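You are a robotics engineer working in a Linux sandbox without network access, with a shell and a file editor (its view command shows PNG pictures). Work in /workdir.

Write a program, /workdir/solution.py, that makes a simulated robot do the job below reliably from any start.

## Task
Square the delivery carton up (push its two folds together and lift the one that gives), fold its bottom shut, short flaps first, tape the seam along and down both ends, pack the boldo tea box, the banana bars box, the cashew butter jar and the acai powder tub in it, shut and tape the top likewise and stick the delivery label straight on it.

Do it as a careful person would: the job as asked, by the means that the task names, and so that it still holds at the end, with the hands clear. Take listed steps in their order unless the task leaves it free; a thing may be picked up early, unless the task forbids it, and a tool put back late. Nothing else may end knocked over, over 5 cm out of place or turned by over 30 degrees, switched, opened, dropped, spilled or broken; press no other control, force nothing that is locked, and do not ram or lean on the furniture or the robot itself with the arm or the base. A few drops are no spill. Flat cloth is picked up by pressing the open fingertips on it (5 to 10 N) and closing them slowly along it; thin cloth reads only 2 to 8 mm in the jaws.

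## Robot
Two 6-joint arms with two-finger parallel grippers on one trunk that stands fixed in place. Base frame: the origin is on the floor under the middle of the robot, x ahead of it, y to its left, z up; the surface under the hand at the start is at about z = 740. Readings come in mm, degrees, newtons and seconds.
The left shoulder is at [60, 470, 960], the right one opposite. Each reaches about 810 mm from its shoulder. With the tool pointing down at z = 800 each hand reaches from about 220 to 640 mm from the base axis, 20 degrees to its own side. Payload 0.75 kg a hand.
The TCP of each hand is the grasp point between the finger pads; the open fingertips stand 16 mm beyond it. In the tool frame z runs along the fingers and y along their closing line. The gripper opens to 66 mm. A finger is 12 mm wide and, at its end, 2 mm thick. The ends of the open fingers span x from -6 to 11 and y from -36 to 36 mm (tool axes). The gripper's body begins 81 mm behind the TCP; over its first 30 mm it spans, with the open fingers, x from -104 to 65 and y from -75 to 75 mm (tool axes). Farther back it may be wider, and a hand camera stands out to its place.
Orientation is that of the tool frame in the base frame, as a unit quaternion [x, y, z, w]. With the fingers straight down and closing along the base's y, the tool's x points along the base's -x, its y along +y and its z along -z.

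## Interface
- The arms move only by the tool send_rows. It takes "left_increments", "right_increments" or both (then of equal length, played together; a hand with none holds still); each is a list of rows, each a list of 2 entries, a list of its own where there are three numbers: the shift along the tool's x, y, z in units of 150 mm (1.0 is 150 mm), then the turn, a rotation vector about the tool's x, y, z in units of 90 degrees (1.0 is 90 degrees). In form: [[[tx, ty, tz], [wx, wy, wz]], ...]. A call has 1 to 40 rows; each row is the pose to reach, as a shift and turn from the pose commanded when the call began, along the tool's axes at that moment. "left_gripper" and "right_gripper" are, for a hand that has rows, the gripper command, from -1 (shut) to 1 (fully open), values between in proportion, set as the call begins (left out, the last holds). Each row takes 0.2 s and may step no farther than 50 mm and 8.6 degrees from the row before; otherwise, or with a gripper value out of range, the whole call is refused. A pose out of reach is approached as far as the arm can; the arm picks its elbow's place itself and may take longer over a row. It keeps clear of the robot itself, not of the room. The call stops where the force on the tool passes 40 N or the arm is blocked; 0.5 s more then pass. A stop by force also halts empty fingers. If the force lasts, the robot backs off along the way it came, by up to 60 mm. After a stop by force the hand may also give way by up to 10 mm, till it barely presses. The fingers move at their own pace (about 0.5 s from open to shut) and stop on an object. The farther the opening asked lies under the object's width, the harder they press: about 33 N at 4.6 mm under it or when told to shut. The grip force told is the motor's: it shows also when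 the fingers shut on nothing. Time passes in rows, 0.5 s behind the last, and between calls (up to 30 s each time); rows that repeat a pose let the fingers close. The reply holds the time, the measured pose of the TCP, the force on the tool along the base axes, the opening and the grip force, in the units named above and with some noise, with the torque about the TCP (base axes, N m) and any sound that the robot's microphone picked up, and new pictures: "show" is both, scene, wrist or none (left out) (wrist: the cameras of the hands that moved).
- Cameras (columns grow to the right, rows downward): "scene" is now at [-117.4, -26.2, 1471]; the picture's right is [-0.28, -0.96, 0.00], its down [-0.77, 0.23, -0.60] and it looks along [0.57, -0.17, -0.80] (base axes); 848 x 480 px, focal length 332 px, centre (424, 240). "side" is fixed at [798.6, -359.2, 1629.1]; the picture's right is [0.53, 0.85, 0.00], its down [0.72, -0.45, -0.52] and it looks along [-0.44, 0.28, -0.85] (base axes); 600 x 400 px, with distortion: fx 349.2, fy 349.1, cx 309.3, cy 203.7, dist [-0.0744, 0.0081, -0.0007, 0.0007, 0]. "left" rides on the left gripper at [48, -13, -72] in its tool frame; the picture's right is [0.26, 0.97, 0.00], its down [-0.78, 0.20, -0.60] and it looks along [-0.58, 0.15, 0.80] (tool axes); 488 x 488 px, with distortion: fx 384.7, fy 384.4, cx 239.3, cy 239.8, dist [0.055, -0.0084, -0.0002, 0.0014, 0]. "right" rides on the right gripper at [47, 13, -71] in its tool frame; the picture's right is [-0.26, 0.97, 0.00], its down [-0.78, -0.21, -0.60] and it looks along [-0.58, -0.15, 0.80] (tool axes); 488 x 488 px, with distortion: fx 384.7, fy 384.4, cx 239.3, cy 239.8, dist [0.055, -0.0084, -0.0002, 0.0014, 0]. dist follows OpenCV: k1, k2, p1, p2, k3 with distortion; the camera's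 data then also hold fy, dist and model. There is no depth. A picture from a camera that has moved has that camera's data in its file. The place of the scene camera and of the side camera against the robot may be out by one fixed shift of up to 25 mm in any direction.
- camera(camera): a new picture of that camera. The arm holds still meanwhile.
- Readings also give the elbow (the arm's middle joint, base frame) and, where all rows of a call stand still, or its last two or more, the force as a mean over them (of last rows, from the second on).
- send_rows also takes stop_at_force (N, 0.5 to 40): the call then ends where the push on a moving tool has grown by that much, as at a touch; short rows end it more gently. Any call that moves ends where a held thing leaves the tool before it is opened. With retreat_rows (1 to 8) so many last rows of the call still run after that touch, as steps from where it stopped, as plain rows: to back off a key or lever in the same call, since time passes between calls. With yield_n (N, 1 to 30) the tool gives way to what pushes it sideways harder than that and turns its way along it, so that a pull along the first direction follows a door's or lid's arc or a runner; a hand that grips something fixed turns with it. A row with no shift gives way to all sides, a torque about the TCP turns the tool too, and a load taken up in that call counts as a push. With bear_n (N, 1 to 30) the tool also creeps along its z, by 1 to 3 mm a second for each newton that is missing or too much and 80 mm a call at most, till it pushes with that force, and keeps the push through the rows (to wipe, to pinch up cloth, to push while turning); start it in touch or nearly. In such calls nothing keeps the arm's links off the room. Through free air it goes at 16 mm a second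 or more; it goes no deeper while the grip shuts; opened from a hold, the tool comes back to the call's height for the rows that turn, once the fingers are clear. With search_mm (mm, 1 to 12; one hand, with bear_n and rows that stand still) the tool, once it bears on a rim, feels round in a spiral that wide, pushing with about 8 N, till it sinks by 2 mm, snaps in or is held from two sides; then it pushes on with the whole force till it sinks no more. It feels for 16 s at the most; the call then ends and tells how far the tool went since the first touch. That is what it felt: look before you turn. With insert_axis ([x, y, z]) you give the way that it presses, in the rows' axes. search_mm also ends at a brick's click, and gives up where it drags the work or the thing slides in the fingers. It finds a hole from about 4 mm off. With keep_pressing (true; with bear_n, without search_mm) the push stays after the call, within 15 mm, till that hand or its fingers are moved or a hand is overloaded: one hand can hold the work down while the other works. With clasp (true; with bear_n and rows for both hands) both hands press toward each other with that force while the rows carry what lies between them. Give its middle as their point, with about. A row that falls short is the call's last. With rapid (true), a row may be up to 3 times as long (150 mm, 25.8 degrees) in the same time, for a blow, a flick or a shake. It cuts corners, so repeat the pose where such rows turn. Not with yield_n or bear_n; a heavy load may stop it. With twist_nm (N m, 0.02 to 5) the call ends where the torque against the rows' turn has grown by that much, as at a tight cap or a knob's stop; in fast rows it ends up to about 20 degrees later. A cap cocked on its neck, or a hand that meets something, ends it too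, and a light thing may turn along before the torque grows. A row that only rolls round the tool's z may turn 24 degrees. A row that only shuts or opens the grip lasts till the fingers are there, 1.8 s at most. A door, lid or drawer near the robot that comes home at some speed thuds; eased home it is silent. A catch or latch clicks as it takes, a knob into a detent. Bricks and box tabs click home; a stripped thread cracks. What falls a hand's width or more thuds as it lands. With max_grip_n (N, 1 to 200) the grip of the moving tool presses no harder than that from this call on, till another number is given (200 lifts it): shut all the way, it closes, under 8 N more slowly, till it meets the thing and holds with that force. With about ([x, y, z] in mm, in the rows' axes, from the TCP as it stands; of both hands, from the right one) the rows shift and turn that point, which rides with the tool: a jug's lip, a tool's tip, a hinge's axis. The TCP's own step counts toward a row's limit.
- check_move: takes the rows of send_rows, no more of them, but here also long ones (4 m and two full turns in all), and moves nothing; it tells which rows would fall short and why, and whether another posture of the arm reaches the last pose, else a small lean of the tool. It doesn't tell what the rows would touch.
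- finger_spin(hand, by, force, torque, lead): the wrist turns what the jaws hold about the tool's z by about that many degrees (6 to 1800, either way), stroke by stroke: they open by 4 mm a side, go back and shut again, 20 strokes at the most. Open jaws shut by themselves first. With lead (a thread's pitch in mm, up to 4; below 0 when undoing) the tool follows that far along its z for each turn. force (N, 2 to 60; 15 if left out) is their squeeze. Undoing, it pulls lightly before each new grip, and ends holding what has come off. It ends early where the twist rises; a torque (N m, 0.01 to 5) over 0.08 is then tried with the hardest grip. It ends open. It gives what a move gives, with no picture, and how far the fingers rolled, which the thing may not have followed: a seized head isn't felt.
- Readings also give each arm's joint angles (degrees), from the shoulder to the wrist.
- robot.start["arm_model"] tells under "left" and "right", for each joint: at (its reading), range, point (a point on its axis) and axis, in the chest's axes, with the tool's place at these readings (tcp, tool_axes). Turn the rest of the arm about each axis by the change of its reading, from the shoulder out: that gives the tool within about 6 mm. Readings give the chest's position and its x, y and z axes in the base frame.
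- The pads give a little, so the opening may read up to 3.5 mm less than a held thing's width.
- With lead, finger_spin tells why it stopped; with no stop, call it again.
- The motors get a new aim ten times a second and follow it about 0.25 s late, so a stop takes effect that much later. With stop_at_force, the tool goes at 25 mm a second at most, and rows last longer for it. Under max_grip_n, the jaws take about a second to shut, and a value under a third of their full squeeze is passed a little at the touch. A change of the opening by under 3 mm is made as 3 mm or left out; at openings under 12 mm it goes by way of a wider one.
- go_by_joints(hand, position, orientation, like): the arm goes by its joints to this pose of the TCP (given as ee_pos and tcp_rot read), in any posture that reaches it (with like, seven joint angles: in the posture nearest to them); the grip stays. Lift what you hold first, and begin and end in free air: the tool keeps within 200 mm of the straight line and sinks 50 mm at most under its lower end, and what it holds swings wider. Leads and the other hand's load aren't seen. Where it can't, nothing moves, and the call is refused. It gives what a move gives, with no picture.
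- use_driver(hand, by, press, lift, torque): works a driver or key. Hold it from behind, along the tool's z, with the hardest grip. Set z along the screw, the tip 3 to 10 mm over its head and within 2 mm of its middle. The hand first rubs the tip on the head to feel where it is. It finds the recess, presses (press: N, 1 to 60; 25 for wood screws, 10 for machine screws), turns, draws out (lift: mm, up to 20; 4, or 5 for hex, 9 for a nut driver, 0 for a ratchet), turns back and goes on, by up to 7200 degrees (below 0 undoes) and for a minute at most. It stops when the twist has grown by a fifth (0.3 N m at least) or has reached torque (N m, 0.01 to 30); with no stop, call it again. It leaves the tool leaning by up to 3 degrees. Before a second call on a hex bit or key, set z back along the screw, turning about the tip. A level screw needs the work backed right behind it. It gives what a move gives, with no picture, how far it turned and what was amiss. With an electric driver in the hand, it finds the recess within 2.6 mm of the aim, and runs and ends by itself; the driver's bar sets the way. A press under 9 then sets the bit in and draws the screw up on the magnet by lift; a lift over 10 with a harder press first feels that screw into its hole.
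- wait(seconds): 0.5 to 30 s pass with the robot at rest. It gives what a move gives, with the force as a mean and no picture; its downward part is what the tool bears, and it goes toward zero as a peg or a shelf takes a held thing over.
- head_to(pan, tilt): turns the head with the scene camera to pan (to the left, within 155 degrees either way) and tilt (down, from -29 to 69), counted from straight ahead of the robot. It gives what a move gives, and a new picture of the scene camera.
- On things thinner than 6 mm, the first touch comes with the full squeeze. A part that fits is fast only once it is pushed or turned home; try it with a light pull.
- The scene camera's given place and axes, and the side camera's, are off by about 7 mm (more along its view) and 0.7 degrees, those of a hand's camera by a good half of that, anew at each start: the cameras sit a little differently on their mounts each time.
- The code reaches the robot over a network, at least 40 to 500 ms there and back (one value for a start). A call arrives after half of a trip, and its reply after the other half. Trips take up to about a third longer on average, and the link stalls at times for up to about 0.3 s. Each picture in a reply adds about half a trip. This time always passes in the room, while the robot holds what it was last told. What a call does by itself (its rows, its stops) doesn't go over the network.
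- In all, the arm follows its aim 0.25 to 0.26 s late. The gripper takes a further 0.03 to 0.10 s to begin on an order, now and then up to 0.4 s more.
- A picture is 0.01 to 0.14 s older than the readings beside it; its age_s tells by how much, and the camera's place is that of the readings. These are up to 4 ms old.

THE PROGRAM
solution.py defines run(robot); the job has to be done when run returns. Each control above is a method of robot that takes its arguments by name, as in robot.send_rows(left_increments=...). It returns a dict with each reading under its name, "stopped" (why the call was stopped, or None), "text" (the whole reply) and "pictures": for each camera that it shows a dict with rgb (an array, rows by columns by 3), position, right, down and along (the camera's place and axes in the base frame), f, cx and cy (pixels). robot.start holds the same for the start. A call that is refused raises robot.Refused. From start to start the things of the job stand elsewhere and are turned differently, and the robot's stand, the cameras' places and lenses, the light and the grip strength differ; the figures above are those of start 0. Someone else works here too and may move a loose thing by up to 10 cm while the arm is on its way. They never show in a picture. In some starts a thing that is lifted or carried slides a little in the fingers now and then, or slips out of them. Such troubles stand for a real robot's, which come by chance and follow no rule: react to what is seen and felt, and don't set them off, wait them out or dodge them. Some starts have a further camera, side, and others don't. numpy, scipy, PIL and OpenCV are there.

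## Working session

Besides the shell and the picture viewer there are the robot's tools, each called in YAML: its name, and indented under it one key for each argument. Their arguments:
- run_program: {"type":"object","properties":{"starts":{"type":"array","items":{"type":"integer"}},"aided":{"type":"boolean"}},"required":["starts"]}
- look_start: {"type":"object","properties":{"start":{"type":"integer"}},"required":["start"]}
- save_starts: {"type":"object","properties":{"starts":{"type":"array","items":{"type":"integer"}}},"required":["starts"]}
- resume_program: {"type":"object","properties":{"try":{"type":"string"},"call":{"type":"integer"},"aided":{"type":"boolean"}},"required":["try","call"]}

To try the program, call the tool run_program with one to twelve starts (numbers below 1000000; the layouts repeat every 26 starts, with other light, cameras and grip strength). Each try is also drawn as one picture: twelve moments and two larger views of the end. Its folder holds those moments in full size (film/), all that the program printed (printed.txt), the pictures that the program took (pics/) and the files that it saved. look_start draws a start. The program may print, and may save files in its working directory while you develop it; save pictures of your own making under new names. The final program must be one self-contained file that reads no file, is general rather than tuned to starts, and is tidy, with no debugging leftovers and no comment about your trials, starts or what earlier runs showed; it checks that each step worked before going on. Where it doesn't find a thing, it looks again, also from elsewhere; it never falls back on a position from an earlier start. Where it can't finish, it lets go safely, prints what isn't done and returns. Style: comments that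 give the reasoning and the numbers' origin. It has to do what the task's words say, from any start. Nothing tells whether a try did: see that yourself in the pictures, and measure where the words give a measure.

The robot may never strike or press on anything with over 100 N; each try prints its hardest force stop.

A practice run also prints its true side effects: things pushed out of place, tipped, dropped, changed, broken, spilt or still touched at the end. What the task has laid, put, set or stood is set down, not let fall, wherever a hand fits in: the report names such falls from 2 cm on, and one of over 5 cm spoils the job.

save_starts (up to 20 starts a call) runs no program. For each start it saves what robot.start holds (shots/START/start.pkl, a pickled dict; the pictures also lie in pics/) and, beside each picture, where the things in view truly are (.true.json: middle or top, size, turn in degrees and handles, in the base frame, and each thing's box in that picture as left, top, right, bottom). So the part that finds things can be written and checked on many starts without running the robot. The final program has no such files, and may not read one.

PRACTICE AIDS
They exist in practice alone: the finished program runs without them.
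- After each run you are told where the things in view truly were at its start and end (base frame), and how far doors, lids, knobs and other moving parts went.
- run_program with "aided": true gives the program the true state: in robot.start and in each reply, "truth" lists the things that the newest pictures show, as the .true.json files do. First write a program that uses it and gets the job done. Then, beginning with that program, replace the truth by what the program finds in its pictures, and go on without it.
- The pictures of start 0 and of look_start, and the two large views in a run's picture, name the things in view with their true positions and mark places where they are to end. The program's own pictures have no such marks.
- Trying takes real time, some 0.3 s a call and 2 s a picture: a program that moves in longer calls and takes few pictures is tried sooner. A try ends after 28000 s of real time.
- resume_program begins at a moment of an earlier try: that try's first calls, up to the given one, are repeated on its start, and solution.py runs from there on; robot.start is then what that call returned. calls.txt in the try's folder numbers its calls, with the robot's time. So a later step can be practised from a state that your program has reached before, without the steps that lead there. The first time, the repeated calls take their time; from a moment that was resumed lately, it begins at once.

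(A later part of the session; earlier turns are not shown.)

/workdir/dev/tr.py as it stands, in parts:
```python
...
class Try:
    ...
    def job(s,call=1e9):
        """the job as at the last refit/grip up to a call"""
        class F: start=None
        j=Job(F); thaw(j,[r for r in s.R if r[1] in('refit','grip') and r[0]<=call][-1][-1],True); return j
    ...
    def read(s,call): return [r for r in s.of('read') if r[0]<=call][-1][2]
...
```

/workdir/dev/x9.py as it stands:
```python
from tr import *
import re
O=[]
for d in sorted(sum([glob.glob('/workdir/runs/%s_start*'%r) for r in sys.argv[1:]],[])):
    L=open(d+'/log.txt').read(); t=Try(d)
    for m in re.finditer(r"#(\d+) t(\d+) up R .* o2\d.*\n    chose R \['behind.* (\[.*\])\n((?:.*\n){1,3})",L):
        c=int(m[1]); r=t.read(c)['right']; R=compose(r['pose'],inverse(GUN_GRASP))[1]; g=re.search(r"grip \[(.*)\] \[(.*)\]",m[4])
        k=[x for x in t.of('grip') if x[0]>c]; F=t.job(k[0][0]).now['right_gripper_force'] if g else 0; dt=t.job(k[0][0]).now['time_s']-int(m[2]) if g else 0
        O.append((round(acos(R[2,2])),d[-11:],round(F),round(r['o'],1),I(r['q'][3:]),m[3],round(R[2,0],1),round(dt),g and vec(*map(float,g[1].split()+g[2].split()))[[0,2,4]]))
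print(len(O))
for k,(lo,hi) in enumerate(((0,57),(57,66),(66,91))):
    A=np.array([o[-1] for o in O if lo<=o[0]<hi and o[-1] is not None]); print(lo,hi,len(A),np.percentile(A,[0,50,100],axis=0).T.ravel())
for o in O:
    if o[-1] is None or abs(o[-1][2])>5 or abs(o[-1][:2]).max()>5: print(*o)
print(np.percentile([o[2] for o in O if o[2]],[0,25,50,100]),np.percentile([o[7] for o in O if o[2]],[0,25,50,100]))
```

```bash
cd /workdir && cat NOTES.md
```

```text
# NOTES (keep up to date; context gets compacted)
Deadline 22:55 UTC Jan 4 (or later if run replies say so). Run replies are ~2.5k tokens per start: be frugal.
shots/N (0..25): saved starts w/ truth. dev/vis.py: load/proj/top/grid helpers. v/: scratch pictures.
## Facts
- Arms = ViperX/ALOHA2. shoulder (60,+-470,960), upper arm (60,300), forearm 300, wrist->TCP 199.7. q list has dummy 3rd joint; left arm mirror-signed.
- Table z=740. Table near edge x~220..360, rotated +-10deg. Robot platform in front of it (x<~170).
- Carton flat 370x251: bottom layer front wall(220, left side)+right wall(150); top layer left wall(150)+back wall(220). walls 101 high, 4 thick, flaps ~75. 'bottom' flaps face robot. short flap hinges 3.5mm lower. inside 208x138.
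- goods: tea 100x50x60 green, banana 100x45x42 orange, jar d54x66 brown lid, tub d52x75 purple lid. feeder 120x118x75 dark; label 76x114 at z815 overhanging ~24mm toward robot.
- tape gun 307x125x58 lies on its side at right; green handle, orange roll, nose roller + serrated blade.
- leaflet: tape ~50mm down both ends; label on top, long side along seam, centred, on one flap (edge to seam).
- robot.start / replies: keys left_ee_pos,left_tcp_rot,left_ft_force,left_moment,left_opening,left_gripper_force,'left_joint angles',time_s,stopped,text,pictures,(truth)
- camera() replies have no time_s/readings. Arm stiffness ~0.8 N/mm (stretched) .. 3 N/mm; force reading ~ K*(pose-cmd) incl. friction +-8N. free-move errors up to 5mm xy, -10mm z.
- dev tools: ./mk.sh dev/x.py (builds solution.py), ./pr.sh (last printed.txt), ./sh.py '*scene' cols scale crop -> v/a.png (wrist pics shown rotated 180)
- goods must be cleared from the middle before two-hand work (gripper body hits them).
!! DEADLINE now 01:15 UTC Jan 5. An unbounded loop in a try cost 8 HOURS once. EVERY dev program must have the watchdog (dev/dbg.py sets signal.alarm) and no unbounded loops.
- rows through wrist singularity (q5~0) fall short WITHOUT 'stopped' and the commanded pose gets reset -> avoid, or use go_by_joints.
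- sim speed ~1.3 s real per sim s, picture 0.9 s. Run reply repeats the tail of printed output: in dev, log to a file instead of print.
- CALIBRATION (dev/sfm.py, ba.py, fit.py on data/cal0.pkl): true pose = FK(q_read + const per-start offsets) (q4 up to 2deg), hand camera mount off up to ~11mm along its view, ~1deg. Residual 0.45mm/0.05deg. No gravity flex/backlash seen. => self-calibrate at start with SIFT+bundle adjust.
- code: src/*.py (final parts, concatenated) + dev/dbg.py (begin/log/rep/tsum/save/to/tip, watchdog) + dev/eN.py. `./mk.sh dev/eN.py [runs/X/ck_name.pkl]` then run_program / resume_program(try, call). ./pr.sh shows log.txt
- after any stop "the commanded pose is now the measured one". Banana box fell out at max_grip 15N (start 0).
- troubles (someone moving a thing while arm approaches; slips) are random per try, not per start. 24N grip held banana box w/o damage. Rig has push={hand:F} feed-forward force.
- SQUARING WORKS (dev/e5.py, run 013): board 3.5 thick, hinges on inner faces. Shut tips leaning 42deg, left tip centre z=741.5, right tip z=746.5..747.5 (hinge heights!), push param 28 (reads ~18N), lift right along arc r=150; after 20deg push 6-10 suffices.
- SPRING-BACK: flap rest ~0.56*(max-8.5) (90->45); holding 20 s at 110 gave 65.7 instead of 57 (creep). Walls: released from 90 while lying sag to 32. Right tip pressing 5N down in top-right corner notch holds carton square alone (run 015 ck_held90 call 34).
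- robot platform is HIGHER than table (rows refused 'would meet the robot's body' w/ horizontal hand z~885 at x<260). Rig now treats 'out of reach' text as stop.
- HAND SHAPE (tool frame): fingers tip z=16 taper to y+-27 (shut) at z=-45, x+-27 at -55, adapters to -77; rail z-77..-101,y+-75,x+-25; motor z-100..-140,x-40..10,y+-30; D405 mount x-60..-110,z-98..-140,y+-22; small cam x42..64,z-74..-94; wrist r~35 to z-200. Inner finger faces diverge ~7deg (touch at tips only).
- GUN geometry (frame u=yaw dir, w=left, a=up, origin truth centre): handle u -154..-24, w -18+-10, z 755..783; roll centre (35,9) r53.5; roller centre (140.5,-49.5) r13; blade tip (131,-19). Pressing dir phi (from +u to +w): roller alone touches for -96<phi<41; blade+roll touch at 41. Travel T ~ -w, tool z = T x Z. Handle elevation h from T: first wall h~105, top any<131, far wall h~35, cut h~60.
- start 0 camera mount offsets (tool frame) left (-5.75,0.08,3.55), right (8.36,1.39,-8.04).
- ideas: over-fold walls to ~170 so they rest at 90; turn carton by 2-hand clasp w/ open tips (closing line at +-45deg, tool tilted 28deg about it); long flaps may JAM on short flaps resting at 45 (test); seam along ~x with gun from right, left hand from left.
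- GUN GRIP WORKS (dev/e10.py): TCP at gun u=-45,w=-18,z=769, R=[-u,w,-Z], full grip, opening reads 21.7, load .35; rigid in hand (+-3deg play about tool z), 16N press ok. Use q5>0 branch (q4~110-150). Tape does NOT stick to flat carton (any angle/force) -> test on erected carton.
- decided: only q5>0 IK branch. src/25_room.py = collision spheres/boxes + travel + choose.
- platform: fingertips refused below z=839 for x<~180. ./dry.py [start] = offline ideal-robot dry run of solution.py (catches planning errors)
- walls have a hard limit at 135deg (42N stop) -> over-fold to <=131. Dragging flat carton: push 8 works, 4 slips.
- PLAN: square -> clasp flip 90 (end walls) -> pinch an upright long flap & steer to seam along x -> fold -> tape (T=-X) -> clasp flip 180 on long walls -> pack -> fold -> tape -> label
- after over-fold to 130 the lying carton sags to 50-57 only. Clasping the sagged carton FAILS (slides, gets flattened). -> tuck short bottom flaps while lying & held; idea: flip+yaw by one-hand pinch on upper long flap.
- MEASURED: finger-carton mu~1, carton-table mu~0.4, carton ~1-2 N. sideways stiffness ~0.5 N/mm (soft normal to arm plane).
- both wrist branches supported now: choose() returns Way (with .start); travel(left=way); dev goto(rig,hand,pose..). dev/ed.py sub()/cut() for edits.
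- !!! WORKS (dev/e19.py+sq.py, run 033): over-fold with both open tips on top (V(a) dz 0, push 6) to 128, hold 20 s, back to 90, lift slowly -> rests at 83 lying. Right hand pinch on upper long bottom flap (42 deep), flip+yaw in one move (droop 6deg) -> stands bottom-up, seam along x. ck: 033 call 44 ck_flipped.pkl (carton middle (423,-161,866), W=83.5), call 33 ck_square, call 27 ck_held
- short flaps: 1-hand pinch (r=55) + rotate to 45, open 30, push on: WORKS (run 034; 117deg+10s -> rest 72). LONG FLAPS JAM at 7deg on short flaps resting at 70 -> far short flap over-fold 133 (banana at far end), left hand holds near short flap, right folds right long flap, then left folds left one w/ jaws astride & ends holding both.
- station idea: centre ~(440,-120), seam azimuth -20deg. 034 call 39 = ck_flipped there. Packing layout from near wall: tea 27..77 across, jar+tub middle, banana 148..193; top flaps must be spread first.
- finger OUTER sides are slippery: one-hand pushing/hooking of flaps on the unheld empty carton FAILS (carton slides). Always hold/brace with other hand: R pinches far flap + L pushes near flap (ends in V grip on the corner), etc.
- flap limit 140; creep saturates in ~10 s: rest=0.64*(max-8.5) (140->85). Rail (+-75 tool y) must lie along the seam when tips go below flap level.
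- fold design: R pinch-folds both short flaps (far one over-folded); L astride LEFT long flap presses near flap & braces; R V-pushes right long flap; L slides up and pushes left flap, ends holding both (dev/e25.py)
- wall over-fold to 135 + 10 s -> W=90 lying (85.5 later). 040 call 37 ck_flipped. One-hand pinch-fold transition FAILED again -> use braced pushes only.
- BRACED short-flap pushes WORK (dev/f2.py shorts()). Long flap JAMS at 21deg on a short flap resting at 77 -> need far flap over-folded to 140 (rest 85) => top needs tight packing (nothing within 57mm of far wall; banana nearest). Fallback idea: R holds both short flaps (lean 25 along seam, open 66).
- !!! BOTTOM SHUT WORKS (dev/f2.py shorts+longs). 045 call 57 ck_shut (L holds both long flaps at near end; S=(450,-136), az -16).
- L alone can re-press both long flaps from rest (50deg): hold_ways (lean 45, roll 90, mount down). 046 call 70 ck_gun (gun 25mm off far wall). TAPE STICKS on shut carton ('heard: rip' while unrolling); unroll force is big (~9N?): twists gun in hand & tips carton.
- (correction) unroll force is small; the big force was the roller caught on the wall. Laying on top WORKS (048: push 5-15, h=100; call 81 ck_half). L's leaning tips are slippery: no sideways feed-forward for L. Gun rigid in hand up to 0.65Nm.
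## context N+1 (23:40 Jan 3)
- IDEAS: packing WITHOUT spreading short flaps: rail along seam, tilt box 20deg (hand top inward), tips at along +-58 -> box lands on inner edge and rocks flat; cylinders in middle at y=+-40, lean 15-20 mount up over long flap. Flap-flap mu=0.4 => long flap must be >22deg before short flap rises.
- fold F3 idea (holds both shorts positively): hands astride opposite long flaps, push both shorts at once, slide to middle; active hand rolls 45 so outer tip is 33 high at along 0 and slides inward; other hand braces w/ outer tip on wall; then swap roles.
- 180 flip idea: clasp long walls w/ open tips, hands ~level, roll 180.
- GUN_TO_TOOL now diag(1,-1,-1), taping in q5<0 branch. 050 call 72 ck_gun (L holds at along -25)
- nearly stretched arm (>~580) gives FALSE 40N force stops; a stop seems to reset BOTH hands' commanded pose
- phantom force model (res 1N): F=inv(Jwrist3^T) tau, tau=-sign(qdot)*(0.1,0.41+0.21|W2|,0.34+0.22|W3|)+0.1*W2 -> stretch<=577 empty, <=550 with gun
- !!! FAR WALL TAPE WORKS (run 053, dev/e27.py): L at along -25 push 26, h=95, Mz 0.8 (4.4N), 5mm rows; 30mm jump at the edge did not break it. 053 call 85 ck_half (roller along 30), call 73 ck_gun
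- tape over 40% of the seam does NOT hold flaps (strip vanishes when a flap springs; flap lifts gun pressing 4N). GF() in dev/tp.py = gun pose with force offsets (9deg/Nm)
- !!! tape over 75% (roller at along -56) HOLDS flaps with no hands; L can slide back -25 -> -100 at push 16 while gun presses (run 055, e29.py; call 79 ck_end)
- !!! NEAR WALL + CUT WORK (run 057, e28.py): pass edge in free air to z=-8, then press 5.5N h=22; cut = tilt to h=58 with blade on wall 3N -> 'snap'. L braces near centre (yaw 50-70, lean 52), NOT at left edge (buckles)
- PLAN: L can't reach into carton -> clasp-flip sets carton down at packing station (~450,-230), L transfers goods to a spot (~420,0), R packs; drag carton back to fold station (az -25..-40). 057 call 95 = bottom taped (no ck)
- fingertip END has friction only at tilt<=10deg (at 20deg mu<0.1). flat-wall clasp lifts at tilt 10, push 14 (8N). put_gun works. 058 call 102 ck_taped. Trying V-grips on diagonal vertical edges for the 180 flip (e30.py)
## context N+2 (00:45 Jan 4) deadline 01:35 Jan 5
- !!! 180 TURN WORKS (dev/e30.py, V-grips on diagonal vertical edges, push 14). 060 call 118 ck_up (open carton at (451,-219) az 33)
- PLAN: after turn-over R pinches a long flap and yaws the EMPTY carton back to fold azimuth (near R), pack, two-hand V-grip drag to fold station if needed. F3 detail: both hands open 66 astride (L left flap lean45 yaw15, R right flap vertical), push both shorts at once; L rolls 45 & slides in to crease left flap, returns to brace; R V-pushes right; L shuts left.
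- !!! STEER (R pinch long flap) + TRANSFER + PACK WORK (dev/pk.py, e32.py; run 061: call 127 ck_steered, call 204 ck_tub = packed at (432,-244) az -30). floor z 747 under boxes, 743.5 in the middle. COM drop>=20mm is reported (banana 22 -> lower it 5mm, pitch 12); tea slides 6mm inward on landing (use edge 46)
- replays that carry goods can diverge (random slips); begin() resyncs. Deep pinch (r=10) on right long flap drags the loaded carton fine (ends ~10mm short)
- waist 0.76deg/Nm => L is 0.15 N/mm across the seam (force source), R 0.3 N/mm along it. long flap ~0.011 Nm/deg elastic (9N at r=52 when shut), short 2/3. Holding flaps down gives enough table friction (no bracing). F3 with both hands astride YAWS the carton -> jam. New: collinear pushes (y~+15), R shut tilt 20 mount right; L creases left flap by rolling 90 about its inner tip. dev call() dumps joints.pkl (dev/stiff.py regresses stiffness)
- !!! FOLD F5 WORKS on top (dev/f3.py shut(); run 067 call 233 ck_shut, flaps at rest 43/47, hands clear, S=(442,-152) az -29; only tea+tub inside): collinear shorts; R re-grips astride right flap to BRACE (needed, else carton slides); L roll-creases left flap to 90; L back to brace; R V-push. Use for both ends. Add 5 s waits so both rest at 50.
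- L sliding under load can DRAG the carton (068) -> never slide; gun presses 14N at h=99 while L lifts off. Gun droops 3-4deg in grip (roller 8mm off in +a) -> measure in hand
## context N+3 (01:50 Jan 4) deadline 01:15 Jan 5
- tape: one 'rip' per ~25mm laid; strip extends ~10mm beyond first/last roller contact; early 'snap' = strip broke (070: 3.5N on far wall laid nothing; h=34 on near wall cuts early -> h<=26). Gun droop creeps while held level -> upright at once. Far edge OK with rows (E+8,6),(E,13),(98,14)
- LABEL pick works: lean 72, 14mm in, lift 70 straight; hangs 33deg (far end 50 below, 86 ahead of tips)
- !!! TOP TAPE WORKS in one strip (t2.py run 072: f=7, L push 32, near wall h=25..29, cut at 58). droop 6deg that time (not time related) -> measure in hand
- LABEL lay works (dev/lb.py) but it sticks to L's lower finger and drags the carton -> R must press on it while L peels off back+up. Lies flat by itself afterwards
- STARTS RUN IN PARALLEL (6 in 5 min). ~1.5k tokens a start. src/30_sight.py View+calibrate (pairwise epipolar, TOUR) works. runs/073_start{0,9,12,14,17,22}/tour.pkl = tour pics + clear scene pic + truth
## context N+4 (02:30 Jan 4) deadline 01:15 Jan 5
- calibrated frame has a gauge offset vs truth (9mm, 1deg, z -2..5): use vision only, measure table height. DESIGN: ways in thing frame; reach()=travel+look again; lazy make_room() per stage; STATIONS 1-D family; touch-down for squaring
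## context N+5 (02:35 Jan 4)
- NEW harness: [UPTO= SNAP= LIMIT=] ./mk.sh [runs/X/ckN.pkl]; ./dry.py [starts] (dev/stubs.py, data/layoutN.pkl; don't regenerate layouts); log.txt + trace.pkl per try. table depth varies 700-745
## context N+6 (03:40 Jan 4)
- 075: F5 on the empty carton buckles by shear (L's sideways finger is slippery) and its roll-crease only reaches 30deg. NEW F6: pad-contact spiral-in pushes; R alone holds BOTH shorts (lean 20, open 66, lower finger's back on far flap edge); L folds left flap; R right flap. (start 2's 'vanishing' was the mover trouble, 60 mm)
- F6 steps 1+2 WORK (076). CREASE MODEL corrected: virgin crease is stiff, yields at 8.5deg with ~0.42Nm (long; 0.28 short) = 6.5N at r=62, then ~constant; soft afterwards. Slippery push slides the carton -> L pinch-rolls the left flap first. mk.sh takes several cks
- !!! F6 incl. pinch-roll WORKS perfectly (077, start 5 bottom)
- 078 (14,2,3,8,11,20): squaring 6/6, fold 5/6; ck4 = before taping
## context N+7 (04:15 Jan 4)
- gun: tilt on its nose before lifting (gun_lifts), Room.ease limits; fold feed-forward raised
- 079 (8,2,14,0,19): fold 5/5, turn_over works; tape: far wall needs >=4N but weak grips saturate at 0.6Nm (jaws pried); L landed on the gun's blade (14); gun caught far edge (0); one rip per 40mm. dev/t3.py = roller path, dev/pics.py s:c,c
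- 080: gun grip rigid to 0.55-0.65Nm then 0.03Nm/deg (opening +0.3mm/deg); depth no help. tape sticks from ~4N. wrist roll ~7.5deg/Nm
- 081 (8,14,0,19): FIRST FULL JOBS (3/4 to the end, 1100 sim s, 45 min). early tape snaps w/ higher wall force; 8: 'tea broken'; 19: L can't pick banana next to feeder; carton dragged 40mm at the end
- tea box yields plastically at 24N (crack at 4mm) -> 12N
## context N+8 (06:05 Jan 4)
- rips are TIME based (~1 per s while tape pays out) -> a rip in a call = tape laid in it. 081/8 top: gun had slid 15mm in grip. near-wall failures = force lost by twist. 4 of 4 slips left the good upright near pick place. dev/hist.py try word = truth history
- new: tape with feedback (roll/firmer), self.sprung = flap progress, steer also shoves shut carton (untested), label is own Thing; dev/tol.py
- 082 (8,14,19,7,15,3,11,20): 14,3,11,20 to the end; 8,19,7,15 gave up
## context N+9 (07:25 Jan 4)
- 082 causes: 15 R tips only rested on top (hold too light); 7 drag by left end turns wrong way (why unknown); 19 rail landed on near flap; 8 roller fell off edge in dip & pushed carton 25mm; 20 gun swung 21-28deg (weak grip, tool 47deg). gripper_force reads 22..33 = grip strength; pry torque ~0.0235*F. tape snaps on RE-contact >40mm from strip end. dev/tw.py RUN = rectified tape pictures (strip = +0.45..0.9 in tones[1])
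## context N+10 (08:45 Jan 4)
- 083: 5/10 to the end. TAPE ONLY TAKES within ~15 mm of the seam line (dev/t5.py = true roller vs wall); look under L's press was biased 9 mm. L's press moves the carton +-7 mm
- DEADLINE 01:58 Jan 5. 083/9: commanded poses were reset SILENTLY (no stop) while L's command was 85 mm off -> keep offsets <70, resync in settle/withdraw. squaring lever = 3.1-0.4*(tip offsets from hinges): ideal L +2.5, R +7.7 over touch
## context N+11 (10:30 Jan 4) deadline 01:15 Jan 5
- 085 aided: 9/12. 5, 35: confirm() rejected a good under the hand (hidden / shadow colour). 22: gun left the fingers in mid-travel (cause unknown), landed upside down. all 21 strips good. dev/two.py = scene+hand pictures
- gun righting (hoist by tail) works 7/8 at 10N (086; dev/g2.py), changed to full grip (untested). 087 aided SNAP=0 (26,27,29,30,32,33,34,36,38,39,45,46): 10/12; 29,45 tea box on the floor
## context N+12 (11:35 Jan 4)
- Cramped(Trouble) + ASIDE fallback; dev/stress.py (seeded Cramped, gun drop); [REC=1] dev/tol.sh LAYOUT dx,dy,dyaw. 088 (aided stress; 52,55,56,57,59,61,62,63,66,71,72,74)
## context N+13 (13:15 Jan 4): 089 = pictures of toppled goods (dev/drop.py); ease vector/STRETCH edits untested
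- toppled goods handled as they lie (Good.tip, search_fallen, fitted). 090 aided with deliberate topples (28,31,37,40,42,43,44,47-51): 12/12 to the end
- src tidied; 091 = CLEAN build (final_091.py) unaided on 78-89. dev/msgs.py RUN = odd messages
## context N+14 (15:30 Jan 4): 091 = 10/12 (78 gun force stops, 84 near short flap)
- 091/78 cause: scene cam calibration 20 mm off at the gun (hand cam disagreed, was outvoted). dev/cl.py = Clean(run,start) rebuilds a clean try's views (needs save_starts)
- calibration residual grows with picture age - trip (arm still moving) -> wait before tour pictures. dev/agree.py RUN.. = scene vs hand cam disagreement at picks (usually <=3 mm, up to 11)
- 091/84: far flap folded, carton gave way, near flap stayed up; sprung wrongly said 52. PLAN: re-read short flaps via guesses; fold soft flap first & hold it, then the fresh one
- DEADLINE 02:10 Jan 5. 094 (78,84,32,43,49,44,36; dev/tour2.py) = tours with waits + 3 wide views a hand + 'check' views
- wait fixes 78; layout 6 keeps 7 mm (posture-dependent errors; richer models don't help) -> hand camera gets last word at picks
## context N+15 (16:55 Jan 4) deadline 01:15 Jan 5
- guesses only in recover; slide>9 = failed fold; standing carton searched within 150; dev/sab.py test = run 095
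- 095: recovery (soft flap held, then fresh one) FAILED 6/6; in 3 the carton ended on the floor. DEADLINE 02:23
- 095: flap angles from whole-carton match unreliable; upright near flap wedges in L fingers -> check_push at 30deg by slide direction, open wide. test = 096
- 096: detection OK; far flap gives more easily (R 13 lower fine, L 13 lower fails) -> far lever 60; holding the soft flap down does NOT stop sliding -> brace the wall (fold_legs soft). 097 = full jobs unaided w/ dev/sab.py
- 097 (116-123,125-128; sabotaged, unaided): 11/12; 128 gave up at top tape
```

```bash
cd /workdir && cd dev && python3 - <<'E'
s=open('x9.py').read()
s=s.replace("; dt=t.job(k[0][0]).now['time_s']-int(m[2]) if g else 0","; dt=0")
open('x9.py','w').write(s)
E
timeout 500 python3 x9.py 085 087 088 090 097
```

```text
120
0 57 9 [-0.9  0.7  1.3 -1.3  1.4  3.6 -0.2  1.2  1.7]
57 66 31 [-0.7  0.8  2.1 -1.8  0.8  3.9 -0.7  1.   5.5]
66 91 62 [-2.4  0.6 11.  -1.9  0.3  4.3 -0.4  0.5  6.9]
72 085_start22 0 21.8 [32,116,115] [8,26,92,-72,-60,60] -0.0 0 None
72 085_start35 0 22.1 [41,115,124] [10,22,83,-79,-57,75] -0.0 0 None
72 087_start26 0 21.8 [37,121,123] [10,23,84,-79,-57,74] -0.0 0 None
62 087_start26 0 21.8 [33,111,121] [8,26,93,-71,-60,59] -0.0 0 None
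72 087_start30 0 21.9 [32,121,118] [9,21,86,-78,-56,73] -0.0 0 None
72 087_start30 0 21.9 [32,121,118] [8,24,95,-70,-59,59] -0.0 0 None
62 087_start46 33 21.8 [32,113,121] [6,35,76,-76,-59,68] -0.0 0 [ 0.1 -0.1  5.2]
62 088_start55 0 22.0 [42,108,132] [4,19,88,-80,-61,74] -0.0 0 None
71 088_start55 0 21.6 [44,118,129] [4,19,89,-80,-60,73] 0.0 0 None
62 088_start55 0 21.6 [38,110,127] [5,26,93,-75,-64,62] -0.0 0 None
72 088_start56 0 21.8 [32,122,118] [5,20,87,-80,-62,74] -0.0 0 None
62 088_start57 20 22.0 [37,109,126] [5,26,93,-75,-65,61] -0.0 0 [1.1 2.9 5.5]
72 088_start61 0 21.8 [41,116,124] [10,23,83,-80,-58,75] -0.0 0 None
71 088_start61 0 21.6 [41,118,126] [10,22,84,-79,-57,74] 0.0 0 None
72 088_start61 0 22.4 [40,119,125] [7,25,93,-71,-60,60] -0.0 0 None
62 088_start61 0 21.8 [35,110,124] [7,25,94,-71,-60,60] -0.0 0 None
72 088_start62 0 21.7 [40,115,124] [5,26,77,-81,-56,77] -0.0 0 None
72 088_start63 0 21.6 [54,108,136] [5,19,89,-79,-61,73] -0.0 0 None
72 088_start71 0 21.7 [53,108,134] [9,26,78,-81,-58,77] -0.0 0 None
72 090_start37 25 21.8 [54,108,136] [9,23,83,-80,-58,75] -0.0 0 [11.   2.6  2.1]
72 090_start37 25 21.8 [49,112,132] [8,27,92,-72,-61,60] -0.0 0 [1.  1.5 5.5]
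72 090_start42 28 21.7 [32,121,117] [9,24,81,-81,-59,77] -0.0 0 [-1.3 -0.6  6.9]
72 090_start48 33 21.8 [32,116,115] [8,24,95,-70,-59,58] -0.0 0 [0.9 1.7 5.5]
55 97_start128 0 21.8 [33,107,127] [7,24,95,-71,-59,59] -0.0 0 None
[18. 28. 32. 34.] [0. 0. 0. 0.]
```

```bash
cd /workdir && cat src/25_room.py
```

```text
# ------------------------------------------------------------- keeping clear
def hand_spheres():
    """Spheres that fill the hand as the scene camera shows it: x, y, z, radius, and the finger's side."""
    spheres = []
    for side, z in itertools.product((-1, 1), np.arange(14, -78, -9)):
        wide, thick = min(5 + 0.31 * (TIP - z), 27), min(2 + 0.41 * (TIP - z), 27)
        r = min(thick / 2, 7)
        spheres += [(x * (wide - r), side * (thick - r), z, r, side) for x in (-1, 0, 1)]
    spheres += [(x, y, -88, 13, 0) for x in (-15, 15) for y in np.linspace(-66, 66, 9)]  # the rail
    spheres += [(-15, 0, -122, 34, 0), (-55, 0, -125, 18, 0), (-90, 0, -118, 28, 0)]     # motor and bracket
    spheres += [(52, y, -84, 15, 0) for y in (-12, 12)] + [(0, 0, -160, 35, 0)]          # camera and wrist
    return np.array(spheres)


HAND_SPHERES = hand_spheres()
# The robot's own stand, as pictures and check_move bound it: a slab and the arms' feet.
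STAND = [block((0, 0, 806), (360, 1220, 72), tag="stand"), *(drum((*at[:2], 875), 85, 70) for at in SHOULDER.values())]
ROOMY = 20.0  # a gap that covers the errors of sight and of the soft joints in fast moves
HEAVY = 0.3   # kg; of the things carried only the tape gun weighs more


def arm_spheres(hand, q, opening):
    (p, R), _, points = chain(hand, q)
    links = np.vstack([np.linspace(points[3], points[2], 9), np.linspace(points[2], points[1], 6)[1:-1]])
    inhand = HAND_SPHERES[:, :3] + HAND_SPHERES[:, 4:] * Y * opening / 2
    return np.vstack([np.c_[p + inhand @ R.T, HAND_SPHERES[:, 3]],
                      np.c_[links, np.full(len(links), 38.0)]])


def gap_of_spheres(a, b):
    return (cdist(a[:, :3], b[:, :3]) - a[:, 3:] - b[:, 3]).min()


def rows_between(hand, a, b):
    """Joint angles, a row each, along the straight line in joint space from a to b."""
    poses = [forward(hand, a + (b - a) * t) for t in np.linspace(0, 1, 7)]
    rows = max(np.abs(b - a).max() / ROW_JOINT, *(
        6 * max(norm(v[0] - u[0]) / ROW_MM, norm(turn_of(u[1].T @ v[1])) / ROW_DEG) for u, v in zip(poses, poses[1:])))
    return list(np.linspace(a, b, int(rows) + 2)[1:])


def options(*lists):
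    """Every choice of one from each list, those from the lists' heads first."""
    picks = sorted(itertools.product(*(range(len(one)) for one in lists)), key=sum)
    return [[one[k] for one, k in zip(lists, pick)] for pick in picks]


Leg = namedtuple("Leg", "poses pace push")
Stand = namedtuple("Stand", "hand start opening", defaults=(None,))  # a posture to travel to


def leg(*poses, pace=10, push=(0, 0, 0)):
    """Poses to pass at so many mm a row, with a push of so many N; friction takes 4 tenths of that."""
    return Leg(poses, pace, vec(*push))


class Way:
    """A hand's legs by name. Given in a thing's frame, they follow it when it is seen elsewhere."""

    def __init__(self, hand, legs, thing=None, opening=None, bend=1):
        self.hand, self.legs, self.thing, self.opening, self.bend = hand, legs, thing, opening, bend
        self.offset = np.zeros(3)  # what a touch has shown the thing to be off by

    @property
    def frame(self):
        return shifted(self.thing.pose if self.thing else (np.zeros(3), np.eye(3)), self.offset)

    def poses(self, *names):
        frame = self.frame
        return [compose(frame, pose) for name in names or self.legs for pose in self.legs[name].poses]

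    @property
    def start(self):
        q = posture(self.hand, self.poses()[0], self.bend)
        if q is None:
            raise Trouble(f"the work has moved out of the {self.hand} hand's reach")
        return q


class Thing:
    """Something on the table. Its state: its place, its yaw, and the angles that its shape takes.

    yaws: the range that its yaw is sought in; loose: by how much each of the angles may be off;
    guesses: quite other sets of angles that it may have taken since it was last seen.
    """

    def __init__(self, name, shape, yaws=(-180, 180), loose=(), guesses=()):
        self.name, self.shape, self.yaws, self.loose, self.guesses, self.state = name, shape, yaws, loose, guesses, None

    def at(self, state):
        return placed(self.shape(*state[4:]), (state[:3], rot_z(state[3])))

    @property
    def parts(self):
        return self.at(self.state)

    @property
    def pose(self):
        return self.state[:3].copy(), rot_z(self.state[3])

    def allows(self, state, planning):
        """What some planning would give with the thing in another state; None if it would fail."""
        before, self.state = self.state, state
        plan, self.state = possible(planning), before
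        return plan


class Room(Rig):
    """The robot among the things that it knows of."""

    def __init__(self, robot):
        super().__init__(robot)
        self.top = TABLE  # the table's height as the calibrated cameras and arms have it
        self.things = []
        self.held = {}    # by hand, the thing that it carries and that thing's pose in the tool frame
        self.dice = np.random.default_rng(0)

    def obstacles(self, skip=()):
        """All parts round the arms but the things, and the parts with the tags, that are to be skipped."""
        parts = [block((700, 0, self.top - 50), (1800, 3000, 100), tag="table"), *STAND]
        parts += [part for thing in self.things if thing not in skip for part in thing.parts]
        return [part for part in parts if part.tag not in skip]

    def load(self, hand):
        thing, grip = self.held[hand]
        return placed(thing.shape(), grip)

    def body(self, hand, opening=None):
        """A function that gives the spheres of an arm and its load in a posture."""
        opening = self.opening(hand) if opening is None else opening
        load = filling(self.load(hand)) if hand in self.held else np.zeros((0, 4))

        def spheres(q):
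            p, R = forward(hand, q)
            return np.vstack([arm_spheres(hand, q, opening), np.c_[p + load[:, :3] @ R.T, load[:, 3]]])
        return spheres

    def gauge(self, hand, opening=None, skip=()):
        """A function that tells a posture's gap to the things and the other arm."""
        parts, body = self.obstacles(skip), self.body(hand, opening)
        others = [self.body(other)(self.arms[other].q) for other in HANDS if other not in (hand, *skip)]

        def gap(q):
            spheres = body(q)
            return min([gap_between(spheres, parts)] + [gap_of_spheres(spheres, other) for other in others])
        return gap

    def ease(self, hand, q):
        """How far a posture is on the safe side of some limits for what the hand carries, in like measure.

        With the elbow straighter than this, friction reads as a force that stops the arm. With the tool
        steeper, the pads' friction no longer bears the gun's nose. The shoulder stalls at 11.4 N m.
        """
        load = self.arms[hand].load
        if load < HEAVY:
            return vec(q[2] - 48)
        lean, shoulder = acos(abs(forward(hand, q)[1][2, 2])), weight_torques(hand, q, load)[1]
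        return vec(q[2] - 62, (lean - 62) / 4, 5 * (10 - shoulder))

    def track(self, way):
        return np.array(self.tracks({way.hand: way.poses()}, 25, {way.hand: way.start})[way.hand])

    def swept(self, way):
        return np.vstack(list(map(self.body(way.hand, way.opening), self.track(way))))

    def judge(self, way, gap):
        """The least gap along a way, and how awkward its postures are."""
        try:
            track = self.track(way)
        except Trouble:
            return -np.inf, 0
        straight = max(0, 30 - np.abs(track[:, 4]).min()) + max(0, 55 - track[:, 2].min())
        twisted = max(0, np.abs(track[:, [3, 5]]).max() - 155)
        far = np.abs(track[0] - self.arms[way.hand].q).max()
        return min(map(gap, track)), 0.3 * (straight + twisted) + 0.02 * far

    def choose(self, hand, ways, thing=None, opening=None, skip=(), least=3.0, enough=12.0):
        """Of several sets of legs that would do, the Way with most room; the earlier, the better liked."""
        best, best_score, gauge, good = None, -np.inf, self.gauge(hand, opening, skip), 0
        for rank, legs in enumerate(ways):
            if best_score > enough - 0.3 * rank or good >= 8:
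                break
            for bend in (1, -1):
                way = Way(hand, legs, thing, opening, bend)
                # Some reach is kept in hand for what a closer look will change.
                if all(stretch(hand, pose) < STRETCH - 6 and posture(hand, pose, bend) is not None
                       for pose in way.poses()):
                    gap, awkward = self.judge(way, gauge)
                    score = min(gap, enough) - awkward - 0.3 * rank
                    good += gap >= least
                    if gap >= least and score > best_score:
                        best, best_score = way, score
        if best is None:
            raise Cramped(f"the {hand} hand has no room or reach for its next move")
        return best

    def route(self, hand, goal, opening, slack=0):
        """Rows to a posture: the shortest chain of free joint moves by way of poses above and behind both ends."""
        ends = [self.arms[hand].q, goal]
        gap = self.gauge(hand, max(opening, self.opening(hand)))
        tight = [(forward(hand, q)[0], gap(q)) for q in ends]
        ease = np.minimum(-slack, np.minimum(*(self.ease(hand, q) - 0.5 for q in ends)))

        def easy(q):
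            return np.all(self.ease(hand, q) >= ease)

        def free(q):
            # An end may lie close to things; the gap has to grow from there.
            p = forward(hand, q)[0]
            return easy(q) and gap(q) >= min(ROOMY, *(g - 2 + 0.12 * norm(p - at) for at, g in tight))

        def passable(a, b):
            steps = 2 + int(np.abs(b - a) @ vec(11, 11, 8, 3, 4, 2) / 25)  # mm a degree, each joint
            return all(map(free, self.dice.permutation(np.linspace(a, b, steps))))

        nodes = list(ends)
        for q, back, up in itertools.product(ends, (0, 50, 130), (0, 50, 130, 250)):
            p, R = forward(hand, q)
            nodes.append(posture(hand, (p - back * R[:, 2] + up * Z, R), q[4]) if back or up else None)
        drawn = ends[0] + np.outer(self.dice.random(600), goal - ends[0])
        drawn += self.dice.normal(vec(0, -15, 0, 0, 0, 0), vec(20, 20, 20, 40, 25, 25), drawn.shape)
        drawn = np.clip(drawn, LOWEST + 10, HIGHEST - 10)
        nodes += itertools.islice(filter(easy, drawn), 120)
        if ends[0][4] * goal[4] < 0:
            straight = itertools.islice(filter(easy, drawn[::-1] * (1, 1, 1, 1, 0, 1)), 60)
            nodes += [np.r_[q[:4], bend, q[5]] for q in straight for bend in (-BENT - 2, BENT + 2)]
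        nodes = np.array(ends + [q for q in nodes[2:] if q is not None and abs(q[4]) >= BENT and free(q)])
        scaled = nodes * vec(2, 2, 1.7, 1, 1, 1)
        cost, passed = cdist(scaled, scaled) + 5, set()
        # The wrist goes over to its other side only by a short step of that joint alone.
        rest = np.delete(nodes, 4, 1)
        cost[(np.outer(nodes[:, 4], nodes[:, 4]) < 0) & (cdist(rest, rest) > 0)] = np.inf
        cost[(np.outer(nodes[:, 4], nodes[:, 4]) < -(BENT + 3) ** 2)] = np.inf
        for _ in range(800):
            length, before = dijkstra(cost, indices=1, return_predecessors=True)
            if np.isinf(length[0]):
                break
            path = [0]
            while path[-1] != 1:
                path.append(before[path[-1]])
            for a, b in zip(path, path[1:]):
                if (a, b) not in passed and not passable(nodes[a], nodes[b]):
                    cost[a, b] = cost[b, a] = np.inf
                    break
                passed.add((a, b))
            else:
                rows = [q for a, b in zip(path, path[1:]) for q in rows_between(hand, nodes[a], nodes[b])]
                return [q for q in rows if abs(q[4]) >= BENT]
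        if slack < 4:
            return self.route(hand, goal, opening, slack + 1.4)
        raise Cramped(f"the {hand} arm finds no free way")

    def travel(self, *ways):
        """Take the hands through free air to where their ways begin, together where they keep apart."""
        tracks = {way.hand: self.route(way.hand, way.start, way.opening or 0) for way in ways}
        grip = {way.hand: way.opening for way in ways if way.opening is not None}
        rows = max(3, *map(len, tracks.values()))
        tracks = {hand: track + track[-1:] * (rows - len(track)) for hand, track in tracks.items()}
        over = [hand for hand, track in tracks.items() if track[-1][4] * self.arms[hand].q[4] < 0]
        if len(ways) == 2:
            bodies = [map(self.body(hand, WIDE), track) for hand, track in tracks.items()]
            if over or min(map(gap_of_spheres, *bodies)) < ROOMY:
                for way in ways:
                    self.travel(way)
                return
        for hand in over:
            row = next(k for k, q in enumerate(tracks[hand]) if q[4] * self.arms[hand].q[4] < 0)
            self.play({hand: tracks[hand][:row] or [self.arms[hand].q]}, grip)
            tracks[hand] = tracks[hand][row:]
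            self.swing(hand, tracks[hand][0])
        self.play(tracks, grip)

    def do(self, names, *ways):
        """Go along the named legs, one after the other, the hands in step."""
        for name in names.split():
            poses = {way.hand: way.poses(name) or [self.arms[way.hand].aim] for way in ways}
            count = max(map(len, poses.values()))
            self.move({hand: some + some[-1:] * (count - len(some)) for hand, some in poses.items()},
                      min(way.legs[name].pace for way in ways),
                      push={way.hand: way.frame[1] @ way.legs[name].push for way in ways})

    def park(self, *hands):
        """Raise arms over their own shoulders' line, where they hide nothing and are in no one's way."""
        stands = [Stand(hand, np.r_[0, -25, 95, self.arms[hand].q[3:]]) for hand in hands]
        stands = [stand for stand in stands if np.abs(stand.start - self.arms[stand.hand].q).max() > 5]
        if stands:
            self.travel(*stands)
```

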